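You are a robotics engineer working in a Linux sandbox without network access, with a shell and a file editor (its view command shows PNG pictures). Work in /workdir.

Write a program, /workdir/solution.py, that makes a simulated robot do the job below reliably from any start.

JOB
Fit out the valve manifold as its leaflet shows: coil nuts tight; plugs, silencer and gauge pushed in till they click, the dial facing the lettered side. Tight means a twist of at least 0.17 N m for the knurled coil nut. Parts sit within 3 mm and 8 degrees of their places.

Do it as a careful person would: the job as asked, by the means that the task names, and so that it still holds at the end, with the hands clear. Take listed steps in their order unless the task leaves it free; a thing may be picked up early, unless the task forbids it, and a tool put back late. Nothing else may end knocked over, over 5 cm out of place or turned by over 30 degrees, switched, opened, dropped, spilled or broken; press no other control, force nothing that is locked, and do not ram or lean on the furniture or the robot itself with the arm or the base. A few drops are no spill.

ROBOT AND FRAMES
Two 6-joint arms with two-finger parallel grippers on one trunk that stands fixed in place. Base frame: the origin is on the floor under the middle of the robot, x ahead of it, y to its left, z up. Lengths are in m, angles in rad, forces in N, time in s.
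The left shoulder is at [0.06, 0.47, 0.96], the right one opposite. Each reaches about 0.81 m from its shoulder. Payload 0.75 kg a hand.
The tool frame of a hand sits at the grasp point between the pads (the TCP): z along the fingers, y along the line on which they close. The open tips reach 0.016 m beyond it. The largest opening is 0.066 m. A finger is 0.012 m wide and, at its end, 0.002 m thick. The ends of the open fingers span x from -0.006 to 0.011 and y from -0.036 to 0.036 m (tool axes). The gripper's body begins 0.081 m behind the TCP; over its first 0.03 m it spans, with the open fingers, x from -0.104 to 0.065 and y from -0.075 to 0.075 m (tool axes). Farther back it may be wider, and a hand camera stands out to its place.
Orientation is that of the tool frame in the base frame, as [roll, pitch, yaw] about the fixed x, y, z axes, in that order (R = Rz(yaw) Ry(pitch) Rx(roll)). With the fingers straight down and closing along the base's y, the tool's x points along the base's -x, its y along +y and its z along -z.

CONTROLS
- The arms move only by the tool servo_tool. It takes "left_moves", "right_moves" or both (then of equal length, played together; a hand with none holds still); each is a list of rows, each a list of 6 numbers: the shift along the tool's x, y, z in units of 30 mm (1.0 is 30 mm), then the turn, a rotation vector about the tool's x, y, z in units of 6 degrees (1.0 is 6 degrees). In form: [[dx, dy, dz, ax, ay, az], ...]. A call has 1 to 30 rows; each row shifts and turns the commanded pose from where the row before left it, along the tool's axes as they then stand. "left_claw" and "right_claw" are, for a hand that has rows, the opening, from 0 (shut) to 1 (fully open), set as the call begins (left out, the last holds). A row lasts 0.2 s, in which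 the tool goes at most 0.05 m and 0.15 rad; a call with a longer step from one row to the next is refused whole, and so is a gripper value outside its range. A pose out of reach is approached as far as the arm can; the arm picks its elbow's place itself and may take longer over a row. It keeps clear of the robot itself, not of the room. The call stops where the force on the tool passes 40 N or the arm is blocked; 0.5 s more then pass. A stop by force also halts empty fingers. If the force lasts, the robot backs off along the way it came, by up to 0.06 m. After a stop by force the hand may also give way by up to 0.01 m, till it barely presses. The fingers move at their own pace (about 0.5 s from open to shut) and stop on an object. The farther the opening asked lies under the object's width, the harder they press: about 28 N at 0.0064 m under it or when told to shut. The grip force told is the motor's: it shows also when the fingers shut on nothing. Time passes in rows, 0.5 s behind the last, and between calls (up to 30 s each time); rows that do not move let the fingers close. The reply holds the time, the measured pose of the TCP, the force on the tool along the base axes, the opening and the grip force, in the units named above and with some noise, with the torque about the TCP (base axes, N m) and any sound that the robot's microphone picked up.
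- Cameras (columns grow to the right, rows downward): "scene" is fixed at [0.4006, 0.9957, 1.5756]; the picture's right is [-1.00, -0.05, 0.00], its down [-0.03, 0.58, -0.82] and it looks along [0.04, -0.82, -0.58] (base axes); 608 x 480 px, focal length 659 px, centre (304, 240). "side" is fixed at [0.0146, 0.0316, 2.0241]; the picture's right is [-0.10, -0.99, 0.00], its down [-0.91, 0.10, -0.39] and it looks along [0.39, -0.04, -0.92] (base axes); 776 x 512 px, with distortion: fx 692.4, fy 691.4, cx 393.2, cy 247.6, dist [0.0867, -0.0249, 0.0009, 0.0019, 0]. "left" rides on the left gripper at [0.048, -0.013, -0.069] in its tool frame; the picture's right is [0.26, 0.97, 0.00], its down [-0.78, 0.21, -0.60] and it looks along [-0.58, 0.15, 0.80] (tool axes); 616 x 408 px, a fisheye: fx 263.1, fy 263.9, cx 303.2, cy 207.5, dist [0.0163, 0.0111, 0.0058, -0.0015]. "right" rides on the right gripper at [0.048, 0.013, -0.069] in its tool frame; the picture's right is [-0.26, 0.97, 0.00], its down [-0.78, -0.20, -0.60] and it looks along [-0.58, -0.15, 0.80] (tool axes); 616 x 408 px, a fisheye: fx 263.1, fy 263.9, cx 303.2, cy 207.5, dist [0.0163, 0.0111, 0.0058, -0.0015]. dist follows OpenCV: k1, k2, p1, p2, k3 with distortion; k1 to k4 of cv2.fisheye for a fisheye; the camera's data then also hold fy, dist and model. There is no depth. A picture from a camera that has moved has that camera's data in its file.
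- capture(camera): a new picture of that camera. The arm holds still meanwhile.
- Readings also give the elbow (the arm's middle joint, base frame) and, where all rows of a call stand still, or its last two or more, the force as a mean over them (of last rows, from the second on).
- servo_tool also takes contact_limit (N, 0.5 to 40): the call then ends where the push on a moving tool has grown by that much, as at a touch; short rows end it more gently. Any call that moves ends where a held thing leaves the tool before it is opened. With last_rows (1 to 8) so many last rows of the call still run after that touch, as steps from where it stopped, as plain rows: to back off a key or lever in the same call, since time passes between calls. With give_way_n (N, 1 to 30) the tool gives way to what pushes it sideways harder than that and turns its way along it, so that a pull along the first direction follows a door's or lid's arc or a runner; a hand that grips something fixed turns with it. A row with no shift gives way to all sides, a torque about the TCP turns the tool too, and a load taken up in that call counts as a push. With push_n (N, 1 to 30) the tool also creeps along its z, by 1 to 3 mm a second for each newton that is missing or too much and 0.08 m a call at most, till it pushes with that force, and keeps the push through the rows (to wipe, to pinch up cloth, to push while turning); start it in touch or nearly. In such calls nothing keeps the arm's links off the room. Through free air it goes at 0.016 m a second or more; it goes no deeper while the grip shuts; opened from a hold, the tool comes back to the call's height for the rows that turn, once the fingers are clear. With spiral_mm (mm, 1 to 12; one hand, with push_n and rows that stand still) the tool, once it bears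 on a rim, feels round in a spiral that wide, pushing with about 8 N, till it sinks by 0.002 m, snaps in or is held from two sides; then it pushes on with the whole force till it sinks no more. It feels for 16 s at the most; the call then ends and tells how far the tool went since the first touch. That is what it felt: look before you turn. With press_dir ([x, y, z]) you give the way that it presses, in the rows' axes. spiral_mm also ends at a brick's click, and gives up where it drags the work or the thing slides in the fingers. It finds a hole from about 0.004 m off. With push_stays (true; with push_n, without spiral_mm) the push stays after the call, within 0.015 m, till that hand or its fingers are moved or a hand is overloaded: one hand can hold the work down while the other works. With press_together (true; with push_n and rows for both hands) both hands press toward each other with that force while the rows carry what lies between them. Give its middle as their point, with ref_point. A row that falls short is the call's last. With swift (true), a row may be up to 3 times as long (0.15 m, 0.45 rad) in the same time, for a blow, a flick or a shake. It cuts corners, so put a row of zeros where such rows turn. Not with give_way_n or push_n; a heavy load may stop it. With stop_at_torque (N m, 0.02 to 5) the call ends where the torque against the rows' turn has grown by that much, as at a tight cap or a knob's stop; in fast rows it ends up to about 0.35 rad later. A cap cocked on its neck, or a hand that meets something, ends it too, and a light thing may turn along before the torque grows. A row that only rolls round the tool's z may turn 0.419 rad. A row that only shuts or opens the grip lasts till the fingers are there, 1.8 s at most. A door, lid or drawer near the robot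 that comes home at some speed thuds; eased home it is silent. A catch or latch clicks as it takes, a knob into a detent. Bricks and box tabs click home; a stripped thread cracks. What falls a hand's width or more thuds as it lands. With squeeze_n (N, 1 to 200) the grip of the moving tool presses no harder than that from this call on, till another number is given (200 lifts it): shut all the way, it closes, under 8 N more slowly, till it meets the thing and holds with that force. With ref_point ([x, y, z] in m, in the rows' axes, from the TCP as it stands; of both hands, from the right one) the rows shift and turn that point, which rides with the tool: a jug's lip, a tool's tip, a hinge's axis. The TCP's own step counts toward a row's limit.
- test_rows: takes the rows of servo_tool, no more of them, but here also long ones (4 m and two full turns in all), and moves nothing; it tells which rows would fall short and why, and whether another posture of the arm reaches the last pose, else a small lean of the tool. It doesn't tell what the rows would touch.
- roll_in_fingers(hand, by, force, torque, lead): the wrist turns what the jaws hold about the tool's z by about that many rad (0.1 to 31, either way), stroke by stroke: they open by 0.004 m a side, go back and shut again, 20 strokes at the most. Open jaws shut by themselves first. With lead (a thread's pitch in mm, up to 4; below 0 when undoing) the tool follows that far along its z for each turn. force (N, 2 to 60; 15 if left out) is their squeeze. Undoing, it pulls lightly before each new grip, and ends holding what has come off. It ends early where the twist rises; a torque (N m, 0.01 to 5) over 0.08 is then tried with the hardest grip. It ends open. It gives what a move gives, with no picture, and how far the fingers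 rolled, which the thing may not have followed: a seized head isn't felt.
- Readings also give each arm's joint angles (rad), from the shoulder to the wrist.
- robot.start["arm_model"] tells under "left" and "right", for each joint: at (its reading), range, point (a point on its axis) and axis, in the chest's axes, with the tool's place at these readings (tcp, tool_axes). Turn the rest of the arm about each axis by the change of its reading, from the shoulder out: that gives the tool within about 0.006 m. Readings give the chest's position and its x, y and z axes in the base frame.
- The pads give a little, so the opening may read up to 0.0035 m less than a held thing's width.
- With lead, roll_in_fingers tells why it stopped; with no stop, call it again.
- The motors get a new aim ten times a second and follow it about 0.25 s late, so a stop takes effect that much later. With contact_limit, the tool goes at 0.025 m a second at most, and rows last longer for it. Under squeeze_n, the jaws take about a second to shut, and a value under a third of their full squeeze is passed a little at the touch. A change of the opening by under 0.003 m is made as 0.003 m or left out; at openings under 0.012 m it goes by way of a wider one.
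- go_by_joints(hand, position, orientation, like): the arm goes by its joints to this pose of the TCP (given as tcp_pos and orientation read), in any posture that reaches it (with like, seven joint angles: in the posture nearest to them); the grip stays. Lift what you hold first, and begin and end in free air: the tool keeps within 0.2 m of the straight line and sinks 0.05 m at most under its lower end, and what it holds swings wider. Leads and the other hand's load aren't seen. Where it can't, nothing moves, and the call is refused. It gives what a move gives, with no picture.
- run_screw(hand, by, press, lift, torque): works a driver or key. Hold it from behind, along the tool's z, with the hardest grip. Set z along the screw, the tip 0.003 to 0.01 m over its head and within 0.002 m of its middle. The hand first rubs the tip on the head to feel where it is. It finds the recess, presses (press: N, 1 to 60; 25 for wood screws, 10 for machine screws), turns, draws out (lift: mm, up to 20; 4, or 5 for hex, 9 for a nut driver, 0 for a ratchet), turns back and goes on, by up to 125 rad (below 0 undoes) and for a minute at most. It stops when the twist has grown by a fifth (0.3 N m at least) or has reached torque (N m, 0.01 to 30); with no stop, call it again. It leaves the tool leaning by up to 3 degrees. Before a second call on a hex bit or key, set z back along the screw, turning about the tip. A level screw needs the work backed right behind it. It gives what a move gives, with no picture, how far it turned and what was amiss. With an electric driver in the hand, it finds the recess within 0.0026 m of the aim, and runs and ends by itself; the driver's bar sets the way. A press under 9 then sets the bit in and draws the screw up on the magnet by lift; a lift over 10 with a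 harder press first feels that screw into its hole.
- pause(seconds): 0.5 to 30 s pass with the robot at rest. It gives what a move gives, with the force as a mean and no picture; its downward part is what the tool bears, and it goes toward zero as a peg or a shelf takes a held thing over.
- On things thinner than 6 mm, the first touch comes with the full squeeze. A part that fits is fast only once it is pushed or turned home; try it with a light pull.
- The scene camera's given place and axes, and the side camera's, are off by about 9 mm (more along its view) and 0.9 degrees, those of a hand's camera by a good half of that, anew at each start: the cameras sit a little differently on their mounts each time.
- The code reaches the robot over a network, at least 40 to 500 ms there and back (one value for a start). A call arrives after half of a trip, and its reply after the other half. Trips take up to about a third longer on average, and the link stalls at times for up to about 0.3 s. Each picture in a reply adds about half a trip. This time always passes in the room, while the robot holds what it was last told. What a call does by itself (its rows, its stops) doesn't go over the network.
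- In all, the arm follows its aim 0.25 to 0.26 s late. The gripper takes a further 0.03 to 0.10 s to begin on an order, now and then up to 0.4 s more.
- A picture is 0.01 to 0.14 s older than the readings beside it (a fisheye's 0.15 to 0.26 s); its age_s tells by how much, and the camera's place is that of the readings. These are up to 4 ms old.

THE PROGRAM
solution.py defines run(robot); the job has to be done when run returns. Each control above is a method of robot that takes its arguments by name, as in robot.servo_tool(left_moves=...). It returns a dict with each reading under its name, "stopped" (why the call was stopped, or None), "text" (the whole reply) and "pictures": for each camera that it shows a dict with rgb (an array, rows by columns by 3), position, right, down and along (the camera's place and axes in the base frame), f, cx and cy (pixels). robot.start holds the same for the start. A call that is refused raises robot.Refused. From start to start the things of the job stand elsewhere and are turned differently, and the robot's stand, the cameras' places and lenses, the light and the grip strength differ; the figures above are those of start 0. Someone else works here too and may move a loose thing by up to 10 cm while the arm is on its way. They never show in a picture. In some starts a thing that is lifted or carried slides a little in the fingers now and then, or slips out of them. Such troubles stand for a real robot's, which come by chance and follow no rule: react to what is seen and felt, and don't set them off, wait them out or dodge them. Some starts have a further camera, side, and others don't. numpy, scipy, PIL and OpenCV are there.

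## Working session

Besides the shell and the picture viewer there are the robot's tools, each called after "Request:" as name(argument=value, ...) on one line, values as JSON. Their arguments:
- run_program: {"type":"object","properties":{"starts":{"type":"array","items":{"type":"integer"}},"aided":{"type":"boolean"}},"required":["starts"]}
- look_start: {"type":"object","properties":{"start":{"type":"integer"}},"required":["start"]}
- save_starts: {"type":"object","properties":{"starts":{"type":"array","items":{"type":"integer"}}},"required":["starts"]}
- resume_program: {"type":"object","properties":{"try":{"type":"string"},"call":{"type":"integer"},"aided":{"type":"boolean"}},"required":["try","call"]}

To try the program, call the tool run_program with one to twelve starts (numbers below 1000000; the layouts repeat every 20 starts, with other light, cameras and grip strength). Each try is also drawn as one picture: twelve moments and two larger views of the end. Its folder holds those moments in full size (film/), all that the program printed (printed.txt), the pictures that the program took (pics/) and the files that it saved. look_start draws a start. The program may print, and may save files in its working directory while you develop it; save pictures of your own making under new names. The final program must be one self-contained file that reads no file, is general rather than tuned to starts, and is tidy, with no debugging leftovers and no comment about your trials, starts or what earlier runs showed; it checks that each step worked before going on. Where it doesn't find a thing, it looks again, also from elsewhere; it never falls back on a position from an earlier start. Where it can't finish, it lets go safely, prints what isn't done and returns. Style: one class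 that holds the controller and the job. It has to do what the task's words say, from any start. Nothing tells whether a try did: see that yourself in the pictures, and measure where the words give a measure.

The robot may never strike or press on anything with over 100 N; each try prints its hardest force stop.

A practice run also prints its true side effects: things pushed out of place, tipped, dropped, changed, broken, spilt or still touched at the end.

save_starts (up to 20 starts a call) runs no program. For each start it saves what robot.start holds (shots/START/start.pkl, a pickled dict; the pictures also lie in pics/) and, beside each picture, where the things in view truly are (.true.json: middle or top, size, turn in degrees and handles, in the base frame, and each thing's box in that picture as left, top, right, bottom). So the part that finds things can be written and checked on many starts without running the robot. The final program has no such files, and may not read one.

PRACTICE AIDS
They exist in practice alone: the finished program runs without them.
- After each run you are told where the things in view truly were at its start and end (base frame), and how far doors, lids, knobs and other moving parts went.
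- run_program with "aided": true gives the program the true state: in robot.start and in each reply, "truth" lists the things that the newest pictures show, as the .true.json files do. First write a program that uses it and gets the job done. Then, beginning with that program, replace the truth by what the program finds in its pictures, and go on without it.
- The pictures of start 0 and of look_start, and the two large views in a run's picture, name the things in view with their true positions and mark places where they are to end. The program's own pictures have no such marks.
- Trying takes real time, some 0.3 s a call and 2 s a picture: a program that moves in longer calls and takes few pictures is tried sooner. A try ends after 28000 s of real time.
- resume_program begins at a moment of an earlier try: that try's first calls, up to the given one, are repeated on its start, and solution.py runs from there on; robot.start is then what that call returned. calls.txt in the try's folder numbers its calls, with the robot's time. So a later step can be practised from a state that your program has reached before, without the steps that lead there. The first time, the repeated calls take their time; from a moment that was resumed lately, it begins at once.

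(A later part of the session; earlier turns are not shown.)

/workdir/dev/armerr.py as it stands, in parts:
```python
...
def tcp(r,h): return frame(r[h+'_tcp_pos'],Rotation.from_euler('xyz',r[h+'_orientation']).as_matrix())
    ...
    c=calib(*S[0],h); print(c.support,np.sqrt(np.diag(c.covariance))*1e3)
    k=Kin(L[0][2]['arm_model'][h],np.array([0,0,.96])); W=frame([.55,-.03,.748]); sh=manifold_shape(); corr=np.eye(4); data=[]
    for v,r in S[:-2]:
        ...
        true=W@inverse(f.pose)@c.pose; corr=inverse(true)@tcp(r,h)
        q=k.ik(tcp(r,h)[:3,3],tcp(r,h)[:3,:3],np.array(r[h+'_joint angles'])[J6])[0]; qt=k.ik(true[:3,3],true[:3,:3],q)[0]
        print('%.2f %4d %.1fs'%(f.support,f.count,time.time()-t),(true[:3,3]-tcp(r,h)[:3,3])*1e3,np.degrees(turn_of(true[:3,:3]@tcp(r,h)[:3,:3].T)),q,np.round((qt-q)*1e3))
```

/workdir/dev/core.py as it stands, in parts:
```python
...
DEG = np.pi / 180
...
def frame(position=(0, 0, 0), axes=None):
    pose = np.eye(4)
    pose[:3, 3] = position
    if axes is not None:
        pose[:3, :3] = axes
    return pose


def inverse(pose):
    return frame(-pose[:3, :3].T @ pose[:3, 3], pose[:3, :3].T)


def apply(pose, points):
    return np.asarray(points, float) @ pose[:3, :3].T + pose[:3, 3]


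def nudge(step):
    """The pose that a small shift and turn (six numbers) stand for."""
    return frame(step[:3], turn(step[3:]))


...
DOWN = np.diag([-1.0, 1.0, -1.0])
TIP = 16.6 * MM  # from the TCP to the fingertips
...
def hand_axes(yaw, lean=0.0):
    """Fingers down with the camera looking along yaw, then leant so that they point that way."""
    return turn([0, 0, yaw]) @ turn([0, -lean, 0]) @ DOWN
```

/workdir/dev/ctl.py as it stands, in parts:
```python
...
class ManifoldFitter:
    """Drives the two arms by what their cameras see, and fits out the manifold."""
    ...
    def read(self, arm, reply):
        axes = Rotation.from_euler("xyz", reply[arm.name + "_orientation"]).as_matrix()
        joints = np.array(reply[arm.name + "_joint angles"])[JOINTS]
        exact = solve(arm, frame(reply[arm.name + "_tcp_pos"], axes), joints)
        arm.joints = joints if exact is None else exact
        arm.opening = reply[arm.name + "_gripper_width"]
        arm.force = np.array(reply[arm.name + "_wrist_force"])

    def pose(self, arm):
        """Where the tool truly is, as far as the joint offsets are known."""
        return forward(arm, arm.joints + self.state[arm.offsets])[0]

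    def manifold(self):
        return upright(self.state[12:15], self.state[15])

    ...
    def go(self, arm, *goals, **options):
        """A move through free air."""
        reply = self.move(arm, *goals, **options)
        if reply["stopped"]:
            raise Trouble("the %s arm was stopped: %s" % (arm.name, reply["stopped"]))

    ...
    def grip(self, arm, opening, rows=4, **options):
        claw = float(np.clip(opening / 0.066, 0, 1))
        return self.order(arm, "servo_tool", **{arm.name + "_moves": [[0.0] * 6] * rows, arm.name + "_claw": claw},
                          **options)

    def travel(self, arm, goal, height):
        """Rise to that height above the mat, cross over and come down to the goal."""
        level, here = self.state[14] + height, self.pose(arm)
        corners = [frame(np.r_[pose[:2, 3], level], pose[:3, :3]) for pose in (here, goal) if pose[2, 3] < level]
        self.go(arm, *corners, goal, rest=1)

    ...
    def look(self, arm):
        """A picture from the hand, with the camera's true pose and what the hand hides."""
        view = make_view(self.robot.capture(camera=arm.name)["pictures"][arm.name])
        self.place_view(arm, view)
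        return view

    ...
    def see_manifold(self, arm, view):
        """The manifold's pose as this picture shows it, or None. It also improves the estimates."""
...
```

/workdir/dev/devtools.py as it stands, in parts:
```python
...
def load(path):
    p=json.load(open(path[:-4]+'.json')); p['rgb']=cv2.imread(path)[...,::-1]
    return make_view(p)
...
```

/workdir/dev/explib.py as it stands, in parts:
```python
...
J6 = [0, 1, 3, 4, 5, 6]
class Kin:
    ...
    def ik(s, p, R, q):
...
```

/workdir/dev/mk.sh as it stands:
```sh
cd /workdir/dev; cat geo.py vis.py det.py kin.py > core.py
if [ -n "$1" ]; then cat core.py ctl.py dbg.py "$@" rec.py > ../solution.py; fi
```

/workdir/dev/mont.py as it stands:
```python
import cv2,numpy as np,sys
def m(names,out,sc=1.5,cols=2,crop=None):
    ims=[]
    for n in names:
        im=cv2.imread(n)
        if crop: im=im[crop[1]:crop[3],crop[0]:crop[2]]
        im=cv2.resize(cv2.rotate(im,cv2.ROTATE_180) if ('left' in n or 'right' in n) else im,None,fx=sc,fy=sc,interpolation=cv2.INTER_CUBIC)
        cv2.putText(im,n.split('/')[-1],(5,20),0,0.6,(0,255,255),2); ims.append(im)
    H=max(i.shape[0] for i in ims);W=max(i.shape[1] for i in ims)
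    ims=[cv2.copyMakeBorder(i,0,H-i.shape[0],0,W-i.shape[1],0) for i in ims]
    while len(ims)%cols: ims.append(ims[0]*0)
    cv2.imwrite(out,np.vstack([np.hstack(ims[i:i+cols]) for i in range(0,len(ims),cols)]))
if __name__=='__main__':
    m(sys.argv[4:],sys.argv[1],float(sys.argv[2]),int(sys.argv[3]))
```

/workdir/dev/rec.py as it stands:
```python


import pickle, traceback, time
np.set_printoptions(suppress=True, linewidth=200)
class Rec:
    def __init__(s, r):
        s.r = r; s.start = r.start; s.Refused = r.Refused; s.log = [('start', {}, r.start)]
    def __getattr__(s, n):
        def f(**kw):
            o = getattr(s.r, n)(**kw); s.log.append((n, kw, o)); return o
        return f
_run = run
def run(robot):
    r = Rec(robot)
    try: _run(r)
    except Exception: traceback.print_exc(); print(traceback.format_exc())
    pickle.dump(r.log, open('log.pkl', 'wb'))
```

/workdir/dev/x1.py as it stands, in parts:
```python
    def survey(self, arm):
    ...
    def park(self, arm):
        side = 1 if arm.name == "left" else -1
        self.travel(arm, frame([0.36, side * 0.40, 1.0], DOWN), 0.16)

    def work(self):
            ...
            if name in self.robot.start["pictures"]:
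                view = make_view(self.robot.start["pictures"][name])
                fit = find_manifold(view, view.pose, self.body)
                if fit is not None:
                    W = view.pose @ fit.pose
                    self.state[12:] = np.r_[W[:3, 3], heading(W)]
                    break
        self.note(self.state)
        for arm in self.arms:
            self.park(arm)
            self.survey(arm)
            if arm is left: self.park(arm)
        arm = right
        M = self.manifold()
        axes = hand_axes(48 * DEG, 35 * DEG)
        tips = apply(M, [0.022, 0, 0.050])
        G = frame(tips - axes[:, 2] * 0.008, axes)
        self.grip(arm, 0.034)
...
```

View /tmp/m.png

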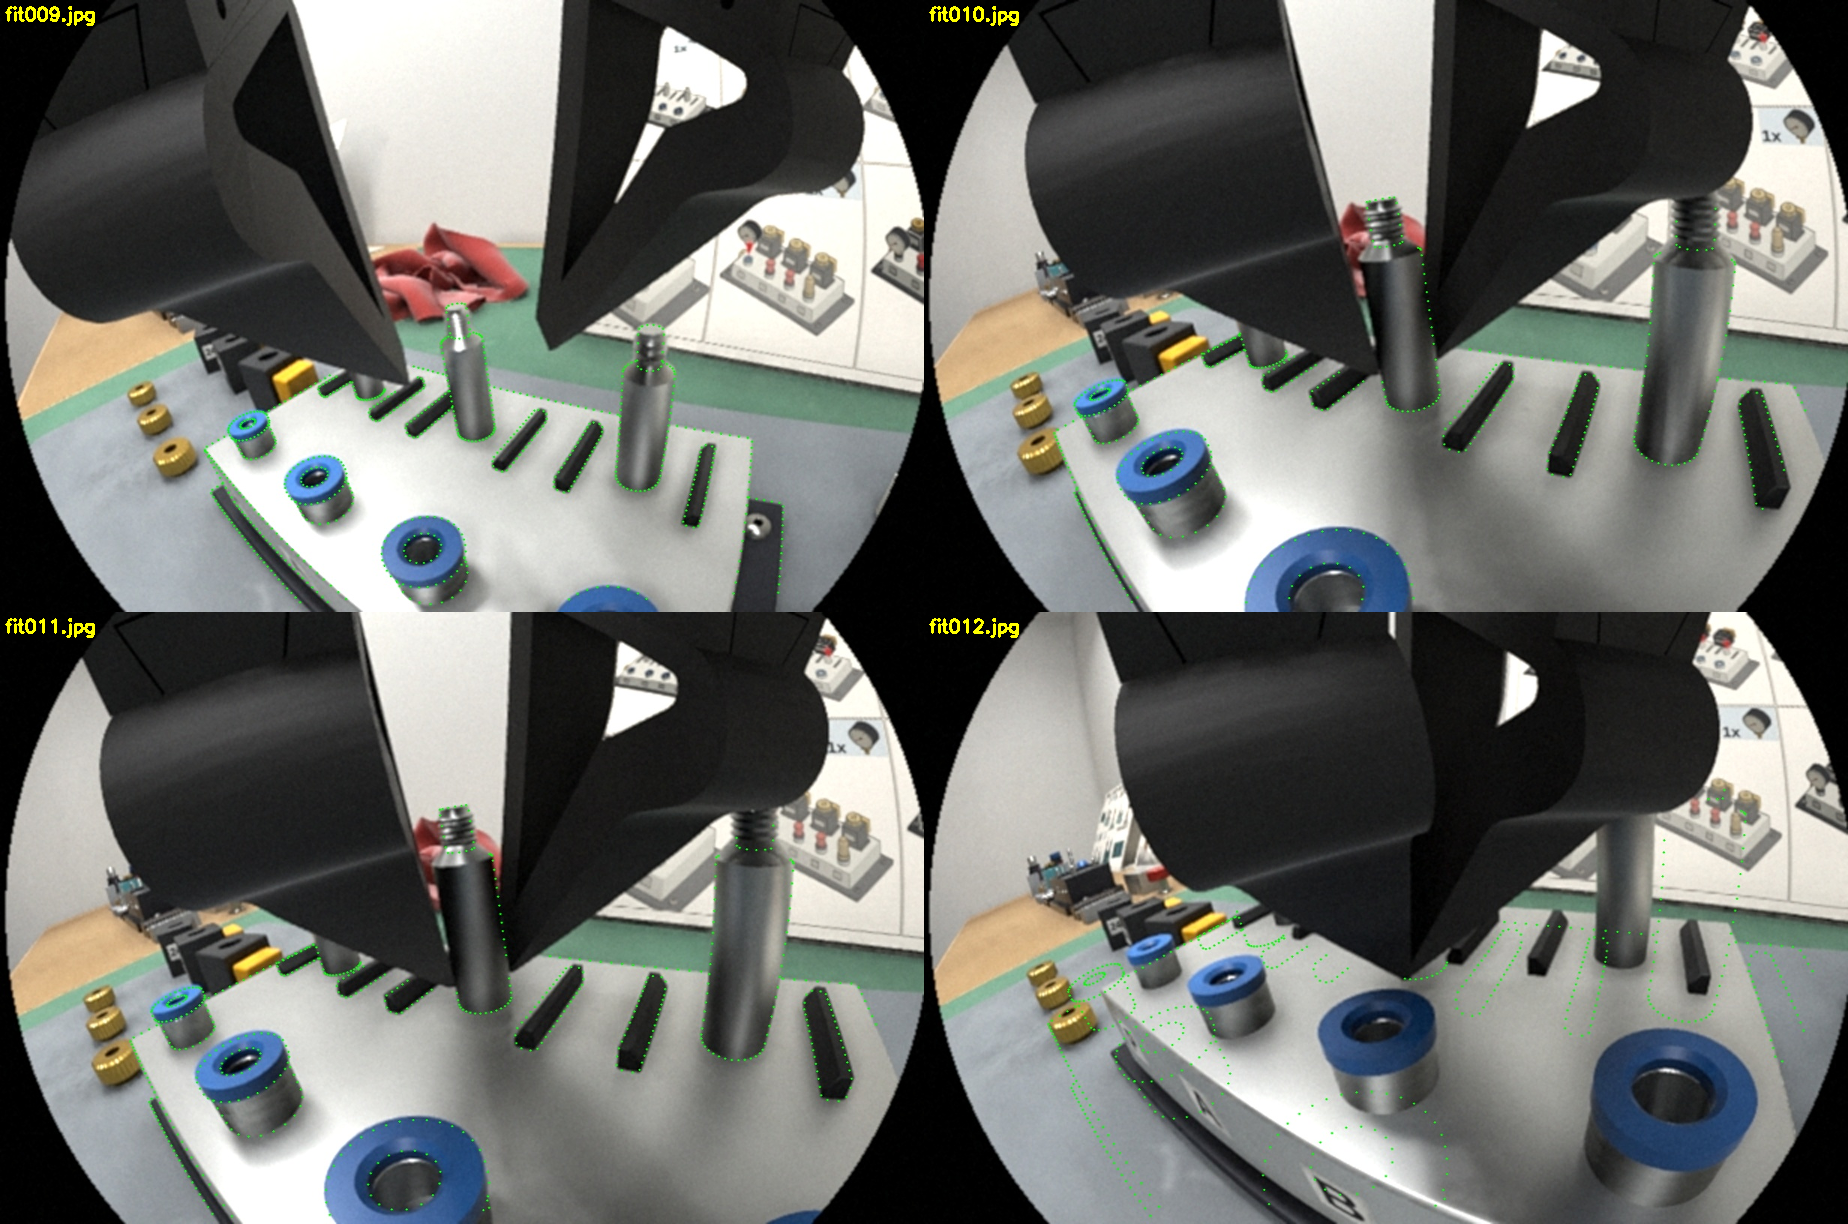

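```bash
cd /workdir/dev; cat e2.py | head -60; cat > a6.py <<'E'
from armerr import *
np.set_printoptions(precision=1)
L=pickle.load(open('../runs/007_start2/log.pkl','rb')); h='right'
k=Kin(L[0][2]['arm_model'][h],np.array([0,0,.96])); C=tcp(L[0][2],h); q=qc=k.q0
for n,kw,o in L[1:]:
    if h+'_moves' in kw:
        for r in kw[h+'_moves']: C=C@nudge(np.array(r)*np.repeat([.03,6*DEG],3))
        raw=np.array(o[h+'_joint angles'])[J6]; T=tcp(o,h); q1=k.ik(T[:3,3],T[:3,:3],raw)[0]; qc1=k.ik(C[:3,3],C[:3,:3],raw)[0]
        print(o['time'],'dcmd',(qc1-qc)*1e3,'dq',(q1-q)*1e3,'sl',(qc1-q1)*1e3,'raw-q',(raw-q1)*1e3); q=q1;qc=qc1
E
python3 a6.py | head -16; python3 mont.py /tmp/m.png 1.5 2 ../runs/005_start16/pics/0{29,31,34}_right.png
```

```text
def run(robot):
    x = X(robot); D = np.radians
    for h in x.k: print(h, x.k[h].fk(np.array(x.last[h + '_joint angles'])[J6]), x.pose(h))
    x.go('left', [0.35, 0.35, 1.0], DOWN)
    h = 'right'
    x.go(h, [0.5, -0.08, 0.92], lean(D(30), D(35)))
    for j in range(6):
        q0 = x.qc[h].copy()
        for d in [1, 2, 3, 4, 5, 4, 3, 2, 1, 0, -1, -2, -3, -4, -5, -4, -3, -2, -1, 0]:
            q = q0.copy(); q[j] += d * (0.012 if j < 3 else 0.02)
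            x.goq(h, q)
            if abs(d) == 5: x.shot(h)
    for p, yaw, t in [([0.55, -0.08, 0.88], 30, 35), ([0.52, -0.08, 0.85], 30, 35), ([0.51, -0.03, 0.85], 20, 45), ([0.52, -0.01, 0.87], 40, 35), ([0.50, 0.02, 0.85], 40, 40),
                      ([0.49, -0.08, 0.83], 0, 45), ([0.49, -0.05, 0.89], 0, 10), ([0.51, -0.12, 0.87], 40, 5), ([0.55, -0.12, 0.87], 80, 35)]:
        x.go(h, p, lean(D(yaw), D(t))); x.shot(h)
    x.go(h, [0.48, -0.1, 0.87], lean(D(20), D(40)), right_claw=0.0); x.shot(h)
    x.go(h, [0.46, -0.03, 0.785], lean(D(20), D(40))); x.shot(h)
    o = x.go(h, [0.55, -0.03, 0.785], lean(D(20), D(40)), step=0.005, contact_limit=25); print(o['text'])
    o = x.shot('scene'); print([t for t in o['truth'] if 'valve' in t['name']])
    x.shot(h)
    x.call('servo_tool', right_moves=[[0, 0, -1, 0, 0, 0]] * 3)
    x.save()
27.6 dcmd [-656.8 -336.8  592.2    0.7 -282.9 -657.4] dq [-661.7 -319.6  589.3    9.7 -280.7 -663.8] sl [  4.9 -17.2   2.9  -9.   -2.2   6.5] raw-q [ 0.2  0.5  0.7  0.8  0.3 -1.4]
31.3 dcmd [ 510.9  714.9 -769.7   -1.7  -98.2 -228.6] dq [ 515.3  686.8 -755.7  -13.7 -107.1 -213.3] sl [  0.5  10.9 -11.    3.    6.8  -8.9] raw-q [-0.1 -1.3  1.4 -0.5 -2.5  0.9]
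34.2 dcmd [-142.1   56.3   67.5   72.3  -25.8 -706.2] dq [-135.9   56.8   50.    73.   -19.4 -706.7] sl [-5.7 10.4  6.4  2.3  0.4 -8.3] raw-q [-1.2  0.9 -0.6  1.5  1.8 -0.4]
38.7 dcmd [ 308.4  135.  -257.  -371.9 -154.2 1564.6] dq [ 301.1  139.3 -248.8 -367.1 -143.4 1552.7] sl [  1.6   6.2  -1.8  -2.5 -10.4   3.6] raw-q [-0.3 -2.4  2.2  0.6 -1.8 -0. ]
41.9 dcmd [-173.3 -141.4  255.3  314.2 -264.7 -801.2] dq [-164.1 -101.7  247.6  300.6 -268.7 -781.8] sl [ -7.6 -33.5   5.9  11.2  -6.4 -15.7] raw-q [-0.2  0.4 -0.4  0.1  2.  -0.2]
44.5 dcmd [ 0.  0. -0. -0.  0.  0.] dq [-1.2 -2.1  3.1  4.3 -1.2 -3.1] sl [ -6.4 -31.4   2.8   6.9  -5.2 -12.6] raw-q [-0.1  0.5 -0.6  0.8  1.2 -0.1]
46.4 dcmd [ -61.8  191.8  -18.6  189.8 -285.4 -299.6] dq [ -62.4  156.   -29.4  185.4 -279.3 -297.7] sl [ -5.8   4.4  13.6  11.3 -11.3 -14.5] raw-q [-0.7  1.5 -0.2  0.4 -0.5 -1.4]
47.6 dcmd [  0.8 -50.6   7.5  -6.3  -5.    8.5] dq [-1.2 -3.6  6.6 -1.3 -5.5  3. ] sl [ -3.8 -42.6  14.4   6.2 -10.8  -9. ] raw-q [ 0.5  0.   1.2 -2.3 -0.   0.7]
48.8 dcmd [ 4.1 -5.3  0.3 -3.2  0.7  2.4] dq [ 1.1 -4.7  0.6 -8.8  2.2  8.1] sl [ -0.9 -43.2  14.1  11.8 -12.3 -14.6] raw-q [-0.6 -1.3  0.6  3.5 -0.2 -3.4]
49.9 dcmd [ 1.  -0.5 -0.4  7.1 -1.4 -9.1] dq [ -0.2  -2.7   2.3  17.8  -6.5 -20. ] sl [  0.3 -41.1  11.5   1.2  -7.1  -3.7] raw-q [-0.4  0.4  0.3  1.7  0.3 -1.4]
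51.1 dcmd [  1.3  50.5 -15.1 -12.7   7.1  14.8] dq [ 0.6  0.6  0.1 -1.9 -2.9 -0.4] sl [ 1.   8.9 -3.7 -9.6  2.8 11.5] raw-q [ 0.  -0.1  0.2 -2.4 -1.8  3. ]
53.4 dcmd [   6.6  126.9 -137.6  -14.6   14.7   26.1] dq [  12.   118.7 -135.1  -19.    11.    28.2] sl [-4.3 17.1 -6.2 -5.2  6.6  9.3] raw-q [ 1.1 -0.8  1.3 -0.4 -0.8 -1.2]
54.6 dcmd [ -3.2  52.1 -55.4  -0.4  12.    5.8] dq [ -1.6  40.4 -59.2  -2.4   9.6   3.7] sl [-6.  28.9 -2.4 -3.3  8.9 11.5] raw-q [ 0.6 -1.2  2.5  0.  -3.4 -0.9]
55.7 dcmd [-1.6 11.5 15.8  3.4  2.4  0.9] dq [-0.6  0.7 -0.5  2.7  0.2 -6.8] sl [-7.  39.6 13.9 -2.6 11.1 19.2] raw-q [-0.7  0.1  0.9 -2.7 -1.6  1.9]
56.9 dcmd [-0.9 10.7  4.4 -0.6  2.2  7.6] dq [-0.2  2.  -5.   0.6 10.5 -5.7] sl [-7.7 48.3 23.2 -3.9  2.8 32.5] raw-q [-0.5  0.1  0.9  0.7 -0.1 -0.4]
58.0 dcmd [-0.5  8.6  9.6 -5.7 -8.3 13.4] dq [  1.4  -0.3   3.8 -12.9 -11.5  18. ] sl [-9.6 57.2 29.   3.3  5.9 27.9] raw-q [ 0.1  0.3 -2.9 -0.4  3.4  0.6]
```

View /tmp/m.png

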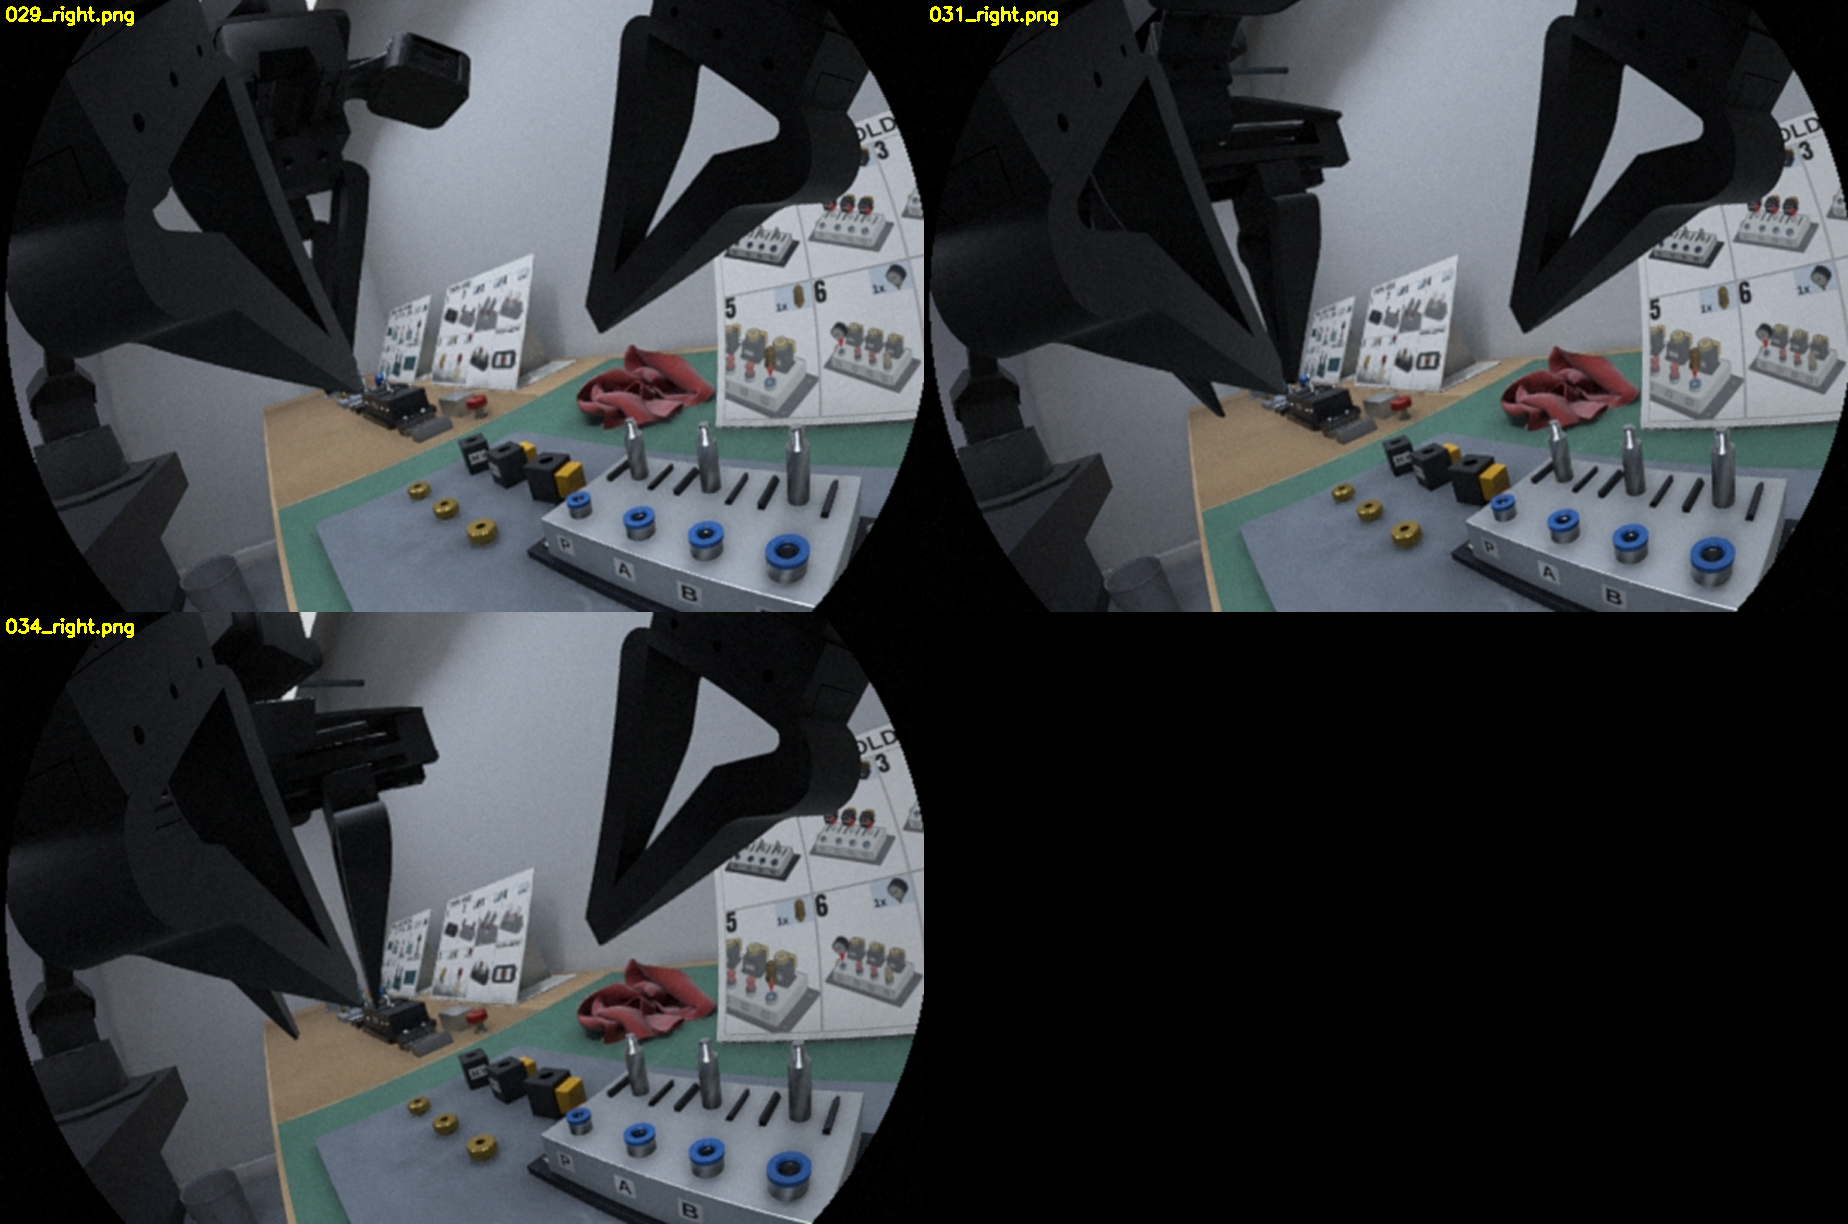

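```bash
cd /workdir/dev; sed 's/007_start2/004_start6/; s/for n,kw,o in/for n,kw,o,*_ in/' a6.py > a7.py; python3 a7.py | sed -n 2,125p | sed 's/raw-q.*//' | awk '{gsub(/ +/," ")}1' | sed -n '1,12p;21,34p;41,52p;61,121p'
```

```text
6.3 dcmd [12. 0. -0. 0. 0. -0.] dq [ 2. 3.1 0.1 12.6 -5.4 -18.8] sl [ 6.2 10.4 -3.6 -15.5 -7.5 8. ] 
7.5 dcmd [12. 0. -0. 0. 0. -0.] dq [14.5 -0. 1.2 -8.7 -1.2 3.6] sl [ 3.6 10.4 -4.8 -6.8 -6.3 4.4] 
8.7 dcmd [12. 0. -0. 0. 0. -0.] dq [12.2 1.2 -1. -0.3 -0.2 6.2] sl [ 3.4 9.2 -3.8 -6.4 -6.1 -1.9] 
9.8 dcmd [12. 0. -0. 0. 0. -0.] dq [13.1 0.3 -0. -4.7 -1.2 -1.8] sl [ 2.3 8.9 -3.7 -1.8 -4.9 -0.1] 
11.0 dcmd [12. 0. -0. 0. 0. -0.] dq [11.5 -0.3 0.9 -0.2 -0.6 3.1] sl [ 2.8 9.2 -4.6 -1.6 -4.3 -3.1] 
12.9 dcmd [-12. 0. -0. -0. 0. 0.] dq [-5.7 1. -2.2 6.2 1.8 -4.9] sl [-3.5 8.2 -2.4 -7.8 -6.1 1.8] 
14.1 dcmd [-12. 0. -0. -0. 0. 0.] dq [-15.3 0.3 -0.6 6.5 -1.3 -9.7] sl [ -0.2 7.8 -1.9 -14.3 -4.8 11.5] 
15.3 dcmd [-12. 0. -0. 0. 0. -0.] dq [-10.8 1.2 -1.7 -3. 1.2 6.6] sl [ -1.4 6.7 -0.2 -11.3 -6. 4.9] 
16.5 dcmd [-12. 0. -0. -0. 0. 0.] dq [-10. 1.1 -1.1 -3.3 0.9 -1.4] sl [-3.3 5.6 0.9 -8. -6.9 6.3] 
17.7 dcmd [-12. 0. -0. -0. 0. 0.] dq [-14. 1.2 -2.1 6.4 1.5 -5.4] sl [ -1.3 4.4 3. -14.4 -8.4 11.7] 
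18.8 dcmd [-12. 0. -0. 0. 0. -0.] dq [-9.7 -0.1 0.3 -7.3 -0.6 7. ] sl [-3.6 4.6 2.7 -7.1 -7.9 4.7] 
20.1 dcmd [-12. 0. -0. -0. 0. 0.] dq [-13.7 0.8 0. 1.7 -1.3 -0.2] sl [-1.9 3.7 2.7 -8.8 -6.5 4.9] 
31.8 dcmd [-0. 12. 0. -0. -0. 0.] dq [ 3.2 2.6 -0.8 -14.5 1.8 13.1] sl [ 1.8 12.6 -2.1 0.9 1.6 -7.7] 
33.0 dcmd [-0. 12. -0. 0. 0. -0.] dq [ 1.2 12.3 1.3 9.7 -1.5 -11.6] sl [ 0.6 12.3 -3.5 -8.8 3.1 3.9] 
34.3 dcmd [-0. 12. -0. 0. 0. -0.] dq [-0. 15.4 -1.8 -1.4 1.3 1.4] sl [ 0.6 9. -1.6 -7.4 1.7 2.5] 
35.5 dcmd [-0. 12. -0. 0. 0. -0.] dq [-0. 12.4 -1. -0.2 1.1 0. ] sl [ 0.6 8.5 -0.6 -7.1 0.7 2.5] 
36.6 dcmd [-0. 12. -0. 0. 0. -0.] dq [ 1. 12.2 0.6 -2.6 2.5 3.8] sl [-0.4 8.4 -1.2 -4.5 -1.8 -1.3] 
38.6 dcmd [ 0. -12. -0. 0. 0. -0.] dq [-0.3 1.4 -1.5 6.9 2.7 -3.4] sl [ -0.1 -5.1 0.3 -11.4 -4.5 2.1] 
39.7 dcmd [ -0. -12. 0. -0. -0. 0.] dq [-0. -0.4 1.4 -1.2 0.3 -0.6] sl [ -0.1 -16.7 -1.1 -10.2 -4.8 2.7] 
40.9 dcmd [ 0. -12. -0. 0. 0. -0.] dq [-0.3 -0.1 -1.2 0.7 1.3 -1. ] sl [ 0.2 -28.5 0.1 -10.9 -6.1 3.7] 
42.0 dcmd [ 0. -12. -0. -0. 0. -0.] dq [-0.5 -5. -0.6 1.9 0. -1. ] sl [ 0.7 -35.5 0.7 -12.9 -6.1 4.7] 
43.2 dcmd [ 0. -12. -0. -0. 0. -0.] dq [ 0.2 -12.9 -0.7 -12.2 -1.1 10.1] sl [ 0.4 -34.7 1.4 -0.7 -4.9 -5.3] 
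44.4 dcmd [ 0. -12. -0. -0. 0. -0.] dq [ -0.8 -10.1 -0.3 6.3 1.8 -4.8] sl [ 1.3 -36.6 1.7 -7. -6.7 -0.6] 
45.6 dcmd [ 0. -12. -0. -0. 0. -0.] dq [ 0.7 -16.3 0.6 7.5 -2.8 -8.5] sl [ 0.6 -32.3 1.1 -14.5 -3.9 8. ] 
46.7 dcmd [ 0. -12. -0. -0. 0. -0.] dq [-0.8 -9. 0.8 -4.5 -1.1 -1.4] sl [ 1.4 -35.2 0.3 -9.9 -2.8 9.4] 
47.9 dcmd [ 0. -12. -0. -0. 0. -0.] dq [ 0.1 -11.5 -1.7 3.3 -2. -2. ] sl [ 1.2 -35.7 2. -13.2 -0.8 11.4] 
57.0 dcmd [ 0. -0. 12. -0. -0. 0.] dq [-0.6 2. 5. 4.7 1.3 -4.9] sl [ 1. 9.3 3.6 -14.8 2.9 7.3] 
58.1 dcmd [-0. -0. 12. -0. -0. 0.] dq [ 0.1 1.2 8.1 -2.7 3.9 2. ] sl [ 0.9 8.1 7.5 -12.1 -1. 5.3] 
59.3 dcmd [-0. 0. 12. 0. 0. -0.] dq [-0.5 0.6 14.6 2.2 -2.4 -2.6] sl [ 1.4 7.5 4.9 -14.3 1.4 7.9] 
60.5 dcmd [-0. -0. 12. 0. 0. -0.] dq [ 0.4 0.6 14.1 -3.6 -1.6 3.6] sl [ 1.1 6.8 2.8 -10.7 3. 4.3] 
61.7 dcmd [-0. -0. 12. 0. 0. -0.] dq [-0. -0. 13.2 -1. 1.6 0.9] sl [ 1.1 6.9 1.6 -9.7 1.4 3.5] 
63.6 dcmd [ -0. 0. -12. 0. 0. -0.] dq [-0.4 0.3 -1.2 -3.1 1.7 -2.1] sl [ 1.5 6.5 -9.2 -6.5 -0.3 5.6] 
64.9 dcmd [ 0. 0. -12. 0. 0. -0.] dq [ 0.7 0.3 -10.3 3.3 2.1 0.7] sl [ 0.8 6.2 -10.9 -9.9 -2.4 4.8] 
66.1 dcmd [ 0. 0. -12. 0. 0. -0.] dq [ -0.5 1.7 -17.8 -1.5 2.1 -0.5] sl [ 1.3 4.5 -5. -8.4 -4.5 5.3] 
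67.3 dcmd [ 0. 0. -12. 0. 0. -0.] dq [ 0.9 -0.3 -9.3 -4.6 -0.8 5.7] sl [ 0.4 4.7 -7.8 -3.8 -3.7 -0.3] 
68.4 dcmd [ 0. 0. -12. 0. 0. -0.] dq [ -0.2 1.8 -15.5 7.8 1.6 -2.7] sl [ 0.6 2.9 -4.2 -11.7 -5.3 2.4] 
69.6 dcmd [ 0. 0. -12. 0. 0. -0.] dq [ 0.1 0.4 -11. -3.4 1.1 1.3] sl [ 0.5 2.5 -5.3 -8.2 -6.4 1.1] 
70.8 dcmd [ 0. 0. -12. 0. 0. -0.] dq [ 0.1 -0.2 -12.9 -5.4 -2.2 4.1] sl [ 0.4 2.7 -4.4 -2.9 -4.2 -3. ] 
82.3 dcmd [-0. 0. -0. 20. 0. 0.] dq [ -0.7 1.1 -0.9 29.7 3. -14.8] sl [ 0.6 0. 9. -8. -2.1 7.4] 
83.5 dcmd [-0. 0. -0. 20. 0. 0.] dq [ 0.8 -0.9 4.9 14.9 -1.1 8.1] sl [-0.2 0.9 4.1 -2.9 -1. -0.7] 
84.8 dcmd [-0. 0. -0. 20. -0. 0.] dq [-0. 1.4 -2.2 21.5 2.8 2.6] sl [-0.2 -0.4 6.3 -4.4 -3.9 -3.3] 
86.0 dcmd [ 0. 0. 0. 20. -0. 0.] dq [-0.9 -0.1 1.2 20.2 -0.7 -5.1] sl [ 0.8 -0.3 5.1 -4.7 -3.2 1.8] 
87.4 dcmd [ 0. 0. -0. 20. -0. 0.] dq [ 0.7 -0.4 1.6 16.3 0.5 3.9] sl [ 0.1 0.1 3.5 -0.9 -3.7 -2.1] 
89.4 dcmd [ -0. 0. -0. -20. -0. -0.] dq [-0.7 0.1 0.9 -7.5 -2.6 -1.4] sl [ 0.8 0. 2.6 -13.4 -1. -0.7] 
90.6 dcmd [ 0. 0. -0. -20. -0. -0.] dq [ 0.7 2. -3. -24.6 2.4 2.6] sl [ 0.1 -1.9 5.6 -8.8 -3.5 -3.2] 
91.8 dcmd [ 0. 0. 0. -20. -0. -0.] dq [ 0.1 -0.1 0.3 -24.4 -2.4 -1.1] sl [-0. -1.9 5.3 -4.4 -1.1 -2.1] 
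92.9 dcmd [ -0. 0. -0. -20. -0. -0.] dq [ -0.5 -0.3 2.2 -10.8 -3.1 -1.4] sl [ 0.5 -1.6 3.2 -13.6 2. -0.7] 
94.1 dcmd [ -0. 0. 0. -20. -0. -0.] dq [ 0.1 0.7 -1.6 -20.6 7.8 -3.7] sl [ 0.4 -2.3 4.8 -13. -5.8 3. ] 
95.2 dcmd [ -0. 0. 0. -20. -0. -0.] dq [ -0.1 -0.3 1.2 -24.2 -1.5 0.1] sl [ 0.5 -2. 3.6 -8.8 -4.3 2.9] 
96.4 dcmd [ -0. 0. 0. -20. -0. -0.] dq [ 1.2 -0. 0.7 -13. -1. 0.3] sl [ -0.7 -1.9 2.8 -15.8 -3.2 2.6] 
97.7 dcmd [ 0. 0. 0. -20. -0. -0.] dq [ -0.9 0.3 -0.8 -20. 0.2 -3.9] sl [ 0.2 -2.3 3.7 -15.8 -3.4 6.5] 
98.8 dcmd [ -0. 0. -0. -20. -0. -0.] dq [ -0.5 -0.1 1.1 -21.2 -2.6 -1.3] sl [ 0.6 -2.1 2.6 -14.7 -0.8 7.8] 
100.0 dcmd [ -0. 0. 0. -20. -0. -0.] dq [ 1. 0.1 0.2 -27.2 0.2 4. ] sl [-0.4 -2.2 2.4 -7.5 -1.1 3.8] 
101.9 dcmd [ 0. 0. -0. 20. 0. 0.] dq [-1.1 0.4 0.7 20.6 -2.2 1.7] sl [ 0.8 -2.6 1.7 -8. 1.1 2.1] 
103.3 dcmd [-0. 0. -0. 20. 0. 0.] dq [-0.4 -0.5 2.4 14.6 -2. 7.4] sl [ 1.1 -2.1 -0.7 -2.6 3.1 -5.3] 
104.5 dcmd [-0. 0. 0. 20. 0. 0.] dq [ 0.9 1.6 -3.3 23.4 4.2 -8.5] sl [ 0.2 -3.7 2.6 -6. -1.1 3.2] 
105.7 dcmd [ 0. 0. -0. 20. 0. 0.] dq [-0.1 -0.3 1.3 19.5 -2.1 6.9] sl [ 0.3 -3.4 1.3 -5.5 1. -3.7] 
106.9 dcmd [-0. 0. 0. 20. -0. 0.] dq [ -0.7 0.1 0.1 25. 3.4 -12.8] sl [ 1. -3.5 1.2 -10.5 -2.5 9.1] 
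108.1 dcmd [ 0. -0. 0. -0. 20. 0.] dq [ 0.1 0.2 -0.3 0.2 7.6 4. ] sl [ 0.9 -3.6 1.5 -10.8 9.9 5.1] 
109.3 dcmd [-0. 0. -0. -0. 20. -0.] dq [-0.3 0.1 0.6 1.1 29.4 0.6] sl [ 1.2 -3.7 0.8 -11.9 0.5 4.5] 
110.4 dcmd [ 0. 0. -0. -0. 20. 0.] dq [ 0.1 -0.4 1.6 -5.5 7.7 0.3] sl [ 1.1 -3.4 -0.8 -6.4 12.8 4.2] 
111.6 dcmd [ 0. 0. -0. -0. 20. 0.] dq [ 0.7 1.1 -1.5 1.5 25.2 6.6] sl [ 0.4 -4.5 0.7 -7.9 7.5 -2.5] 
112.7 dcmd [-0. 0. -0. 0. 20. -0.] dq [-1.1 -1.3 3.1 2.5 21.3 -6.6] sl [ 1.5 -3.2 -2.3 -10.4 6.2 4.1] 
114.6 dcmd [ -0. 0. -0. 0. -20. -0.] dq [ 0.2 1.9 -4.3 -3.9 -1.8 2.9] sl [ 1.3 -5. 1.9 -6.5 -12. 1.2] 
115.7 dcmd [ 0. 0. -0. 0. -20. -0.] dq [ 0.5 -1. 2.1 -3.6 -32.9 2.4] sl [ 0.8 -4.1 -0.1 -2.9 1. -1.2] 
116.9 dcmd [ 0. 0. -0. 0. -20. -0.] dq [ 0.1 -0. -0.1 8.1 -18.4 -6.1] sl [ 0.7 -4.1 -0. -11. -0.7 4.9] 
118.1 dcmd [ 0. 0. -0. 0. -20. -0.] dq [ 0.7 0.6 -0.6 -8.3 -15.3 9. ] sl [ 0. -4.7 0.5 -2.8 -5.4 -4.1] 
119.3 dcmd [ 0. 0. -0. 0. -20. -0.] dq [ -0.3 0.5 -0.2 -0.3 -18.8 0.1] sl [ 0.3 -5.2 0.7 -2.5 -6.5 -4.1] 
120.5 dcmd [ 0. 0. -0. 0. -20. -0.] dq [ -0.1 -0. -1.7 1.6 -16.1 -2.5] sl [ 0.4 -5.2 2.4 -4. -10.4 -1.6] 
121.7 dcmd [ 0. 0. -0. 0. -20. -0.] dq [ 0.4 0.7 -0.1 -1.4 -25.4 0.4] sl [ 0. -5.9 2.5 -2.7 -5. -2.1] 
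122.8 dcmd [ -0. 0. -0. 0. -20. -0.] dq [ -0.6 -0.5 1.2 11.8 -22. -10.8] sl [ 0.6 -5.4 1.3 -14.4 -3. 8.7] 
124.0 dcmd [ 0. 0. -0. 0. -20. -0.] dq [ 0.6 0.3 -1. -9.4 -17.8 7.8] sl [ 0. -5.7 2.3 -5. -5.3 0.9] 
125.2 dcmd [ 0. 0. -0. 0. -20. -0.] dq [ 0. -0.6 0.8 1.3 -21.2 -1.8] sl [ 0. -5.2 1.6 -6.3 -4.1 2.7] 
127.0 dcmd [ 0. 0. -0. -0. 20. 0.] dq [-0.1 0.8 -1.4 -1.1 9.6 2.7] sl [ 0.1 -5.9 3. -5.1 6.4 0. ] 
128.2 dcmd [ 0. 0. -0. -0. 20. 0.] dq [ 0.1 -0.3 1.5 1.2 19.1 1.5] sl [ 0. -5.6 1.5 -6.3 7.3 -1.5] 
129.5 dcmd [ 0. -0. -0. 0. 20. -0.] dq [ -0.1 0.4 0.6 8.9 16.6 -10.1] sl [ 0.1 -6.1 0.9 -15.2 10.7 8.6] 
130.8 dcmd [-0. 0. -0. -0. 20. 0.] dq [ -0.1 -0.5 1.4 -11. 17.9 8. ] sl [ 0.3 -5.6 -0.6 -4.2 12.8 0.6] 
132.1 dcmd [ 0. 0. -0. -0. 20. 0.] dq [ 0.2 0.9 -2.2 1.1 25. 5.1] sl [ 0.1 -6.5 1.6 -5.3 7.7 -4.5] 
133.3 dcmd [-0. -0. 0. 0. 0. 20.] dq [-0.4 -0.5 1.6 -5.1 3.3 20.4] sl [ 0.5 -5.9 0.1 -0.2 4.5 -4.9] 
134.4 dcmd [ 0. -0. 0. -0. -0. 20.] dq [ 0.5 1. -0.8 8.4 0.4 11.6] sl [-0. -6.9 0.9 -8.6 4.1 3.5] 
135.7 dcmd [ 0. -0. 0. -0. -0. 20.] dq [-0.5 -0.4 0.1 -2.7 0.4 17.4] sl [ 0.5 -6.6 0.8 -5.9 3.7 6.1] 
136.9 dcmd [ 0. -0. 0. -0. -0. 20.] dq [ 0.3 0.3 -0.6 0.9 1.3 16.8] sl [ 0.2 -6.8 1.4 -6.8 2.4 9.3] 
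138.1 dcmd [ 0. -0. 0. -0. -0. 20.] dq [-0.2 -0.2 0.1 1.8 0.2 20.7] sl [ 0.4 -6.7 1.4 -8.6 2.1 8.6] 
139.9 dcmd [ 0. -0. 0. -0. -0. -20.] dq [ -0.4 1.3 -3.5 3.7 6.4 -12.4] sl [ 0.8 -8. 4.8 -12.2 -4.3 1. ] 
141.1 dcmd [ -0. 0. -0. 0. 0. -20.] dq [ 0.3 -0.1 0.7 -3.1 -3.1 -14.7] sl [ 0.6 -7.9 4.1 -9.2 -1.2 -4.3] 
142.2 dcmd [ -0. 0. -0. 0. 0. -20.] dq [ -0.1 0.1 -0.1 -0.4 1. -16.3] sl [ 0.7 -8. 4.2 -8.8 -2.2 -8. ] 
143.4 dcmd [ -0. 0. -0. 0. 0. -20.] dq [ -0.1 0.3 -1.1 -0.2 1.8 -22.2] sl [ 0.8 -8.2 5.3 -8.6 -4. -5.8] 
144.7 dcmd [ -0. 0. -0. 0. 0. -20.] dq [ -0.1 0.4 0.7 -2.1 -2.4 -18.1] sl [ 0.9 -8.6 4.6 -6.5 -1.6 -7.7] 
145.8 dcmd [ -0. 0. -0. 0. 0. -20.] dq [ 0.4 -0.5 1.3 -5.1 -1.7 -16. ] sl [ 0.5 -8.1 3.3 -1.4 0.1 -11.7] 
147.1 dcmd [ -0. 0. -0. 0. 0. -20.] dq [ 0.3 0.4 -0.7 5.1 0.9 -29.5] sl [ 0.2 -8.6 4.1 -6.5 -0.8 -2.2] 
148.2 dcmd [ -0. 0. -0. 0. 0. -20.] dq [ 0.2 -0. 0.2 -4.3 0.4 -10.2] sl [ -0. -8.5 3.8 -2.2 -1.1 -12. ] 
149.5 dcmd [ -0. 0. -0. 0. 0. -20.] dq [ -0.2 0.7 -2. 5.2 3.3 -33.5] sl [ 0.1 -9.2 5.8 -7.3 -4.4 1.5] 
150.7 dcmd [ -0. 0. -0. 0. 0. -20.] dq [ 0.1 0.6 -0.5 -0.9 -0.9 -16.5] sl [ 0. -9.8 6.4 -6.4 -3.5 -2. ] 
152.6 dcmd [-0. 0. -0. 0. 0. 20.] dq [-0.7 -0.7 1.3 0.6 -2.1 11.4] sl [ 0.8 -9.1 5.1 -7.1 -1.4 6.6] 
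153.9 dcmd [ 0. 0. 0. -0. -0. 20.] dq [ 0.5 0.5 -0.8 0.1 1.3 19.3] sl [ 0.2 -9.6 5.9 -7.2 -2.7 7.3] 
155.0 dcmd [ 0. 0. 0. -0. -0. 20.] dq [ 0.7 -0.3 1.3 -2.9 -1.8 24.6] sl [-0.5 -9.3 4.6 -4.3 -0.8 2.7] 
156.3 dcmd [ 0. 0. 0. -0. -0. 20.] dq [-0.8 0.6 -1.7 4.3 2.6 13. ] sl [ 0.3 -9.9 6.2 -8.6 -3.5 9.8] 
157.5 dcmd [ 0. 0. 0. -0. -0. 20.] dq [ 0.2 -0.3 0.4 -0.9 -5.1 20.7] sl [ 0.1 -9.6 5.9 -7.6 1.6 9.1] 
159.0 dcmd [ -68.1 175.4 -168.2 62.1 -20.7 -106.1] dq [ -63.4 163.3 -155.7 55.6 -16.4 -89.6] sl [-4.6 2.4 -6.7 -1.1 -2.6 -7.4] 
```

```bash
cd /workdir/dev; python3 - <<'E'
s=open('x1.py').read()
head=s[:s.index("        for arm in self.arms:\n            self.park")]
open('xh.py','w').write(head)
open('xt.py','w').write('''

def run(robot):
    ManifoldFitter(robot).work()
''')
E
cat > x2.py <<'E'
        arm = right
        self.park(arm); self.survey(arm)
        M = self.manifold()
        G = frame([0.40, -0.08, 0.90], DOWN)
        self.go(arm, frame([0, 0, 0.03]) @ G, G)
        def series(name, f, n=8):
            out = []
            for i in range(n):
                a = arm.joints; P = self.pose(arm); r = f(); self.read(arm, r)
                out.append(np.r_[(arm.joints - a) * 1000, (self.pose(arm) - P)[:3, 3] * 1000])
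            print(name); print(np.round(out, 1))
        r = self.robot
        series('zero1', lambda: r.servo_tool(right_moves=[[0] * 6]))
        series('zero5', lambda: r.servo_tool(right_moves=[[0] * 6] * 5))
        series('pause', lambda: r.pause(seconds=0.5))
        series('down2/1', lambda: r.servo_tool(right_moves=[[0, 0, 2 / 30, 0, 0, 0]]))
        series('down2/8', lambda: r.servo_tool(right_moves=[[0, 0, 2 / 240, 0, 0, 0]] * 8))
        series('down2/1+3', lambda: r.servo_tool(right_moves=[[0, 0, 2 / 30, 0, 0, 0]] + [[0] * 6] * 3))
        series('side.5', lambda: r.servo_tool(right_moves=[[0, 0.5 / 30, 0, 0, 0, 0]]), 12)
        series('fwd.5', lambda: r.servo_tool(right_moves=[[0.5 / 30, 0, 0, 0, 0, 0]]), 12)
        self.grip(arm, 0)
        axes = hand_axes(50 * DEG, 20 * DEG)
        G = frame(apply(M, [0, -0.110, 0.022]) - axes[:, 2] * TIP, axes)
        self.travel(arm, frame([0, 0, 0.05]) @ G, 0.14)
        self.see_manifold(arm, self.look(arm))
        self.go(arm, G, stride=0.01)
        for i in range(1, 13):
            o = r.servo_tool(right_moves=[list(np.r_[axes.T @ [0, 0.002 / 0.03, 0], 0, 0, 0])] * 3); self.read(arm, o)
            print(np.round(inverse(M) @ self.pose(arm) @ [0, 0, TIP, 1] * 1000, 1), arm.force, o['stopped'])
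        self.see_manifold(arm, self.look(arm))
        self.go(arm, frame([0, -0.01, 0]) @ self.pose(arm), frame([0, -0.01, 0.08]) @ self.pose(arm))
        self.see_manifold(arm, self.look(arm))
E
sh mk.sh xh.py x2.py xt.py
```

```text
(no output)
```

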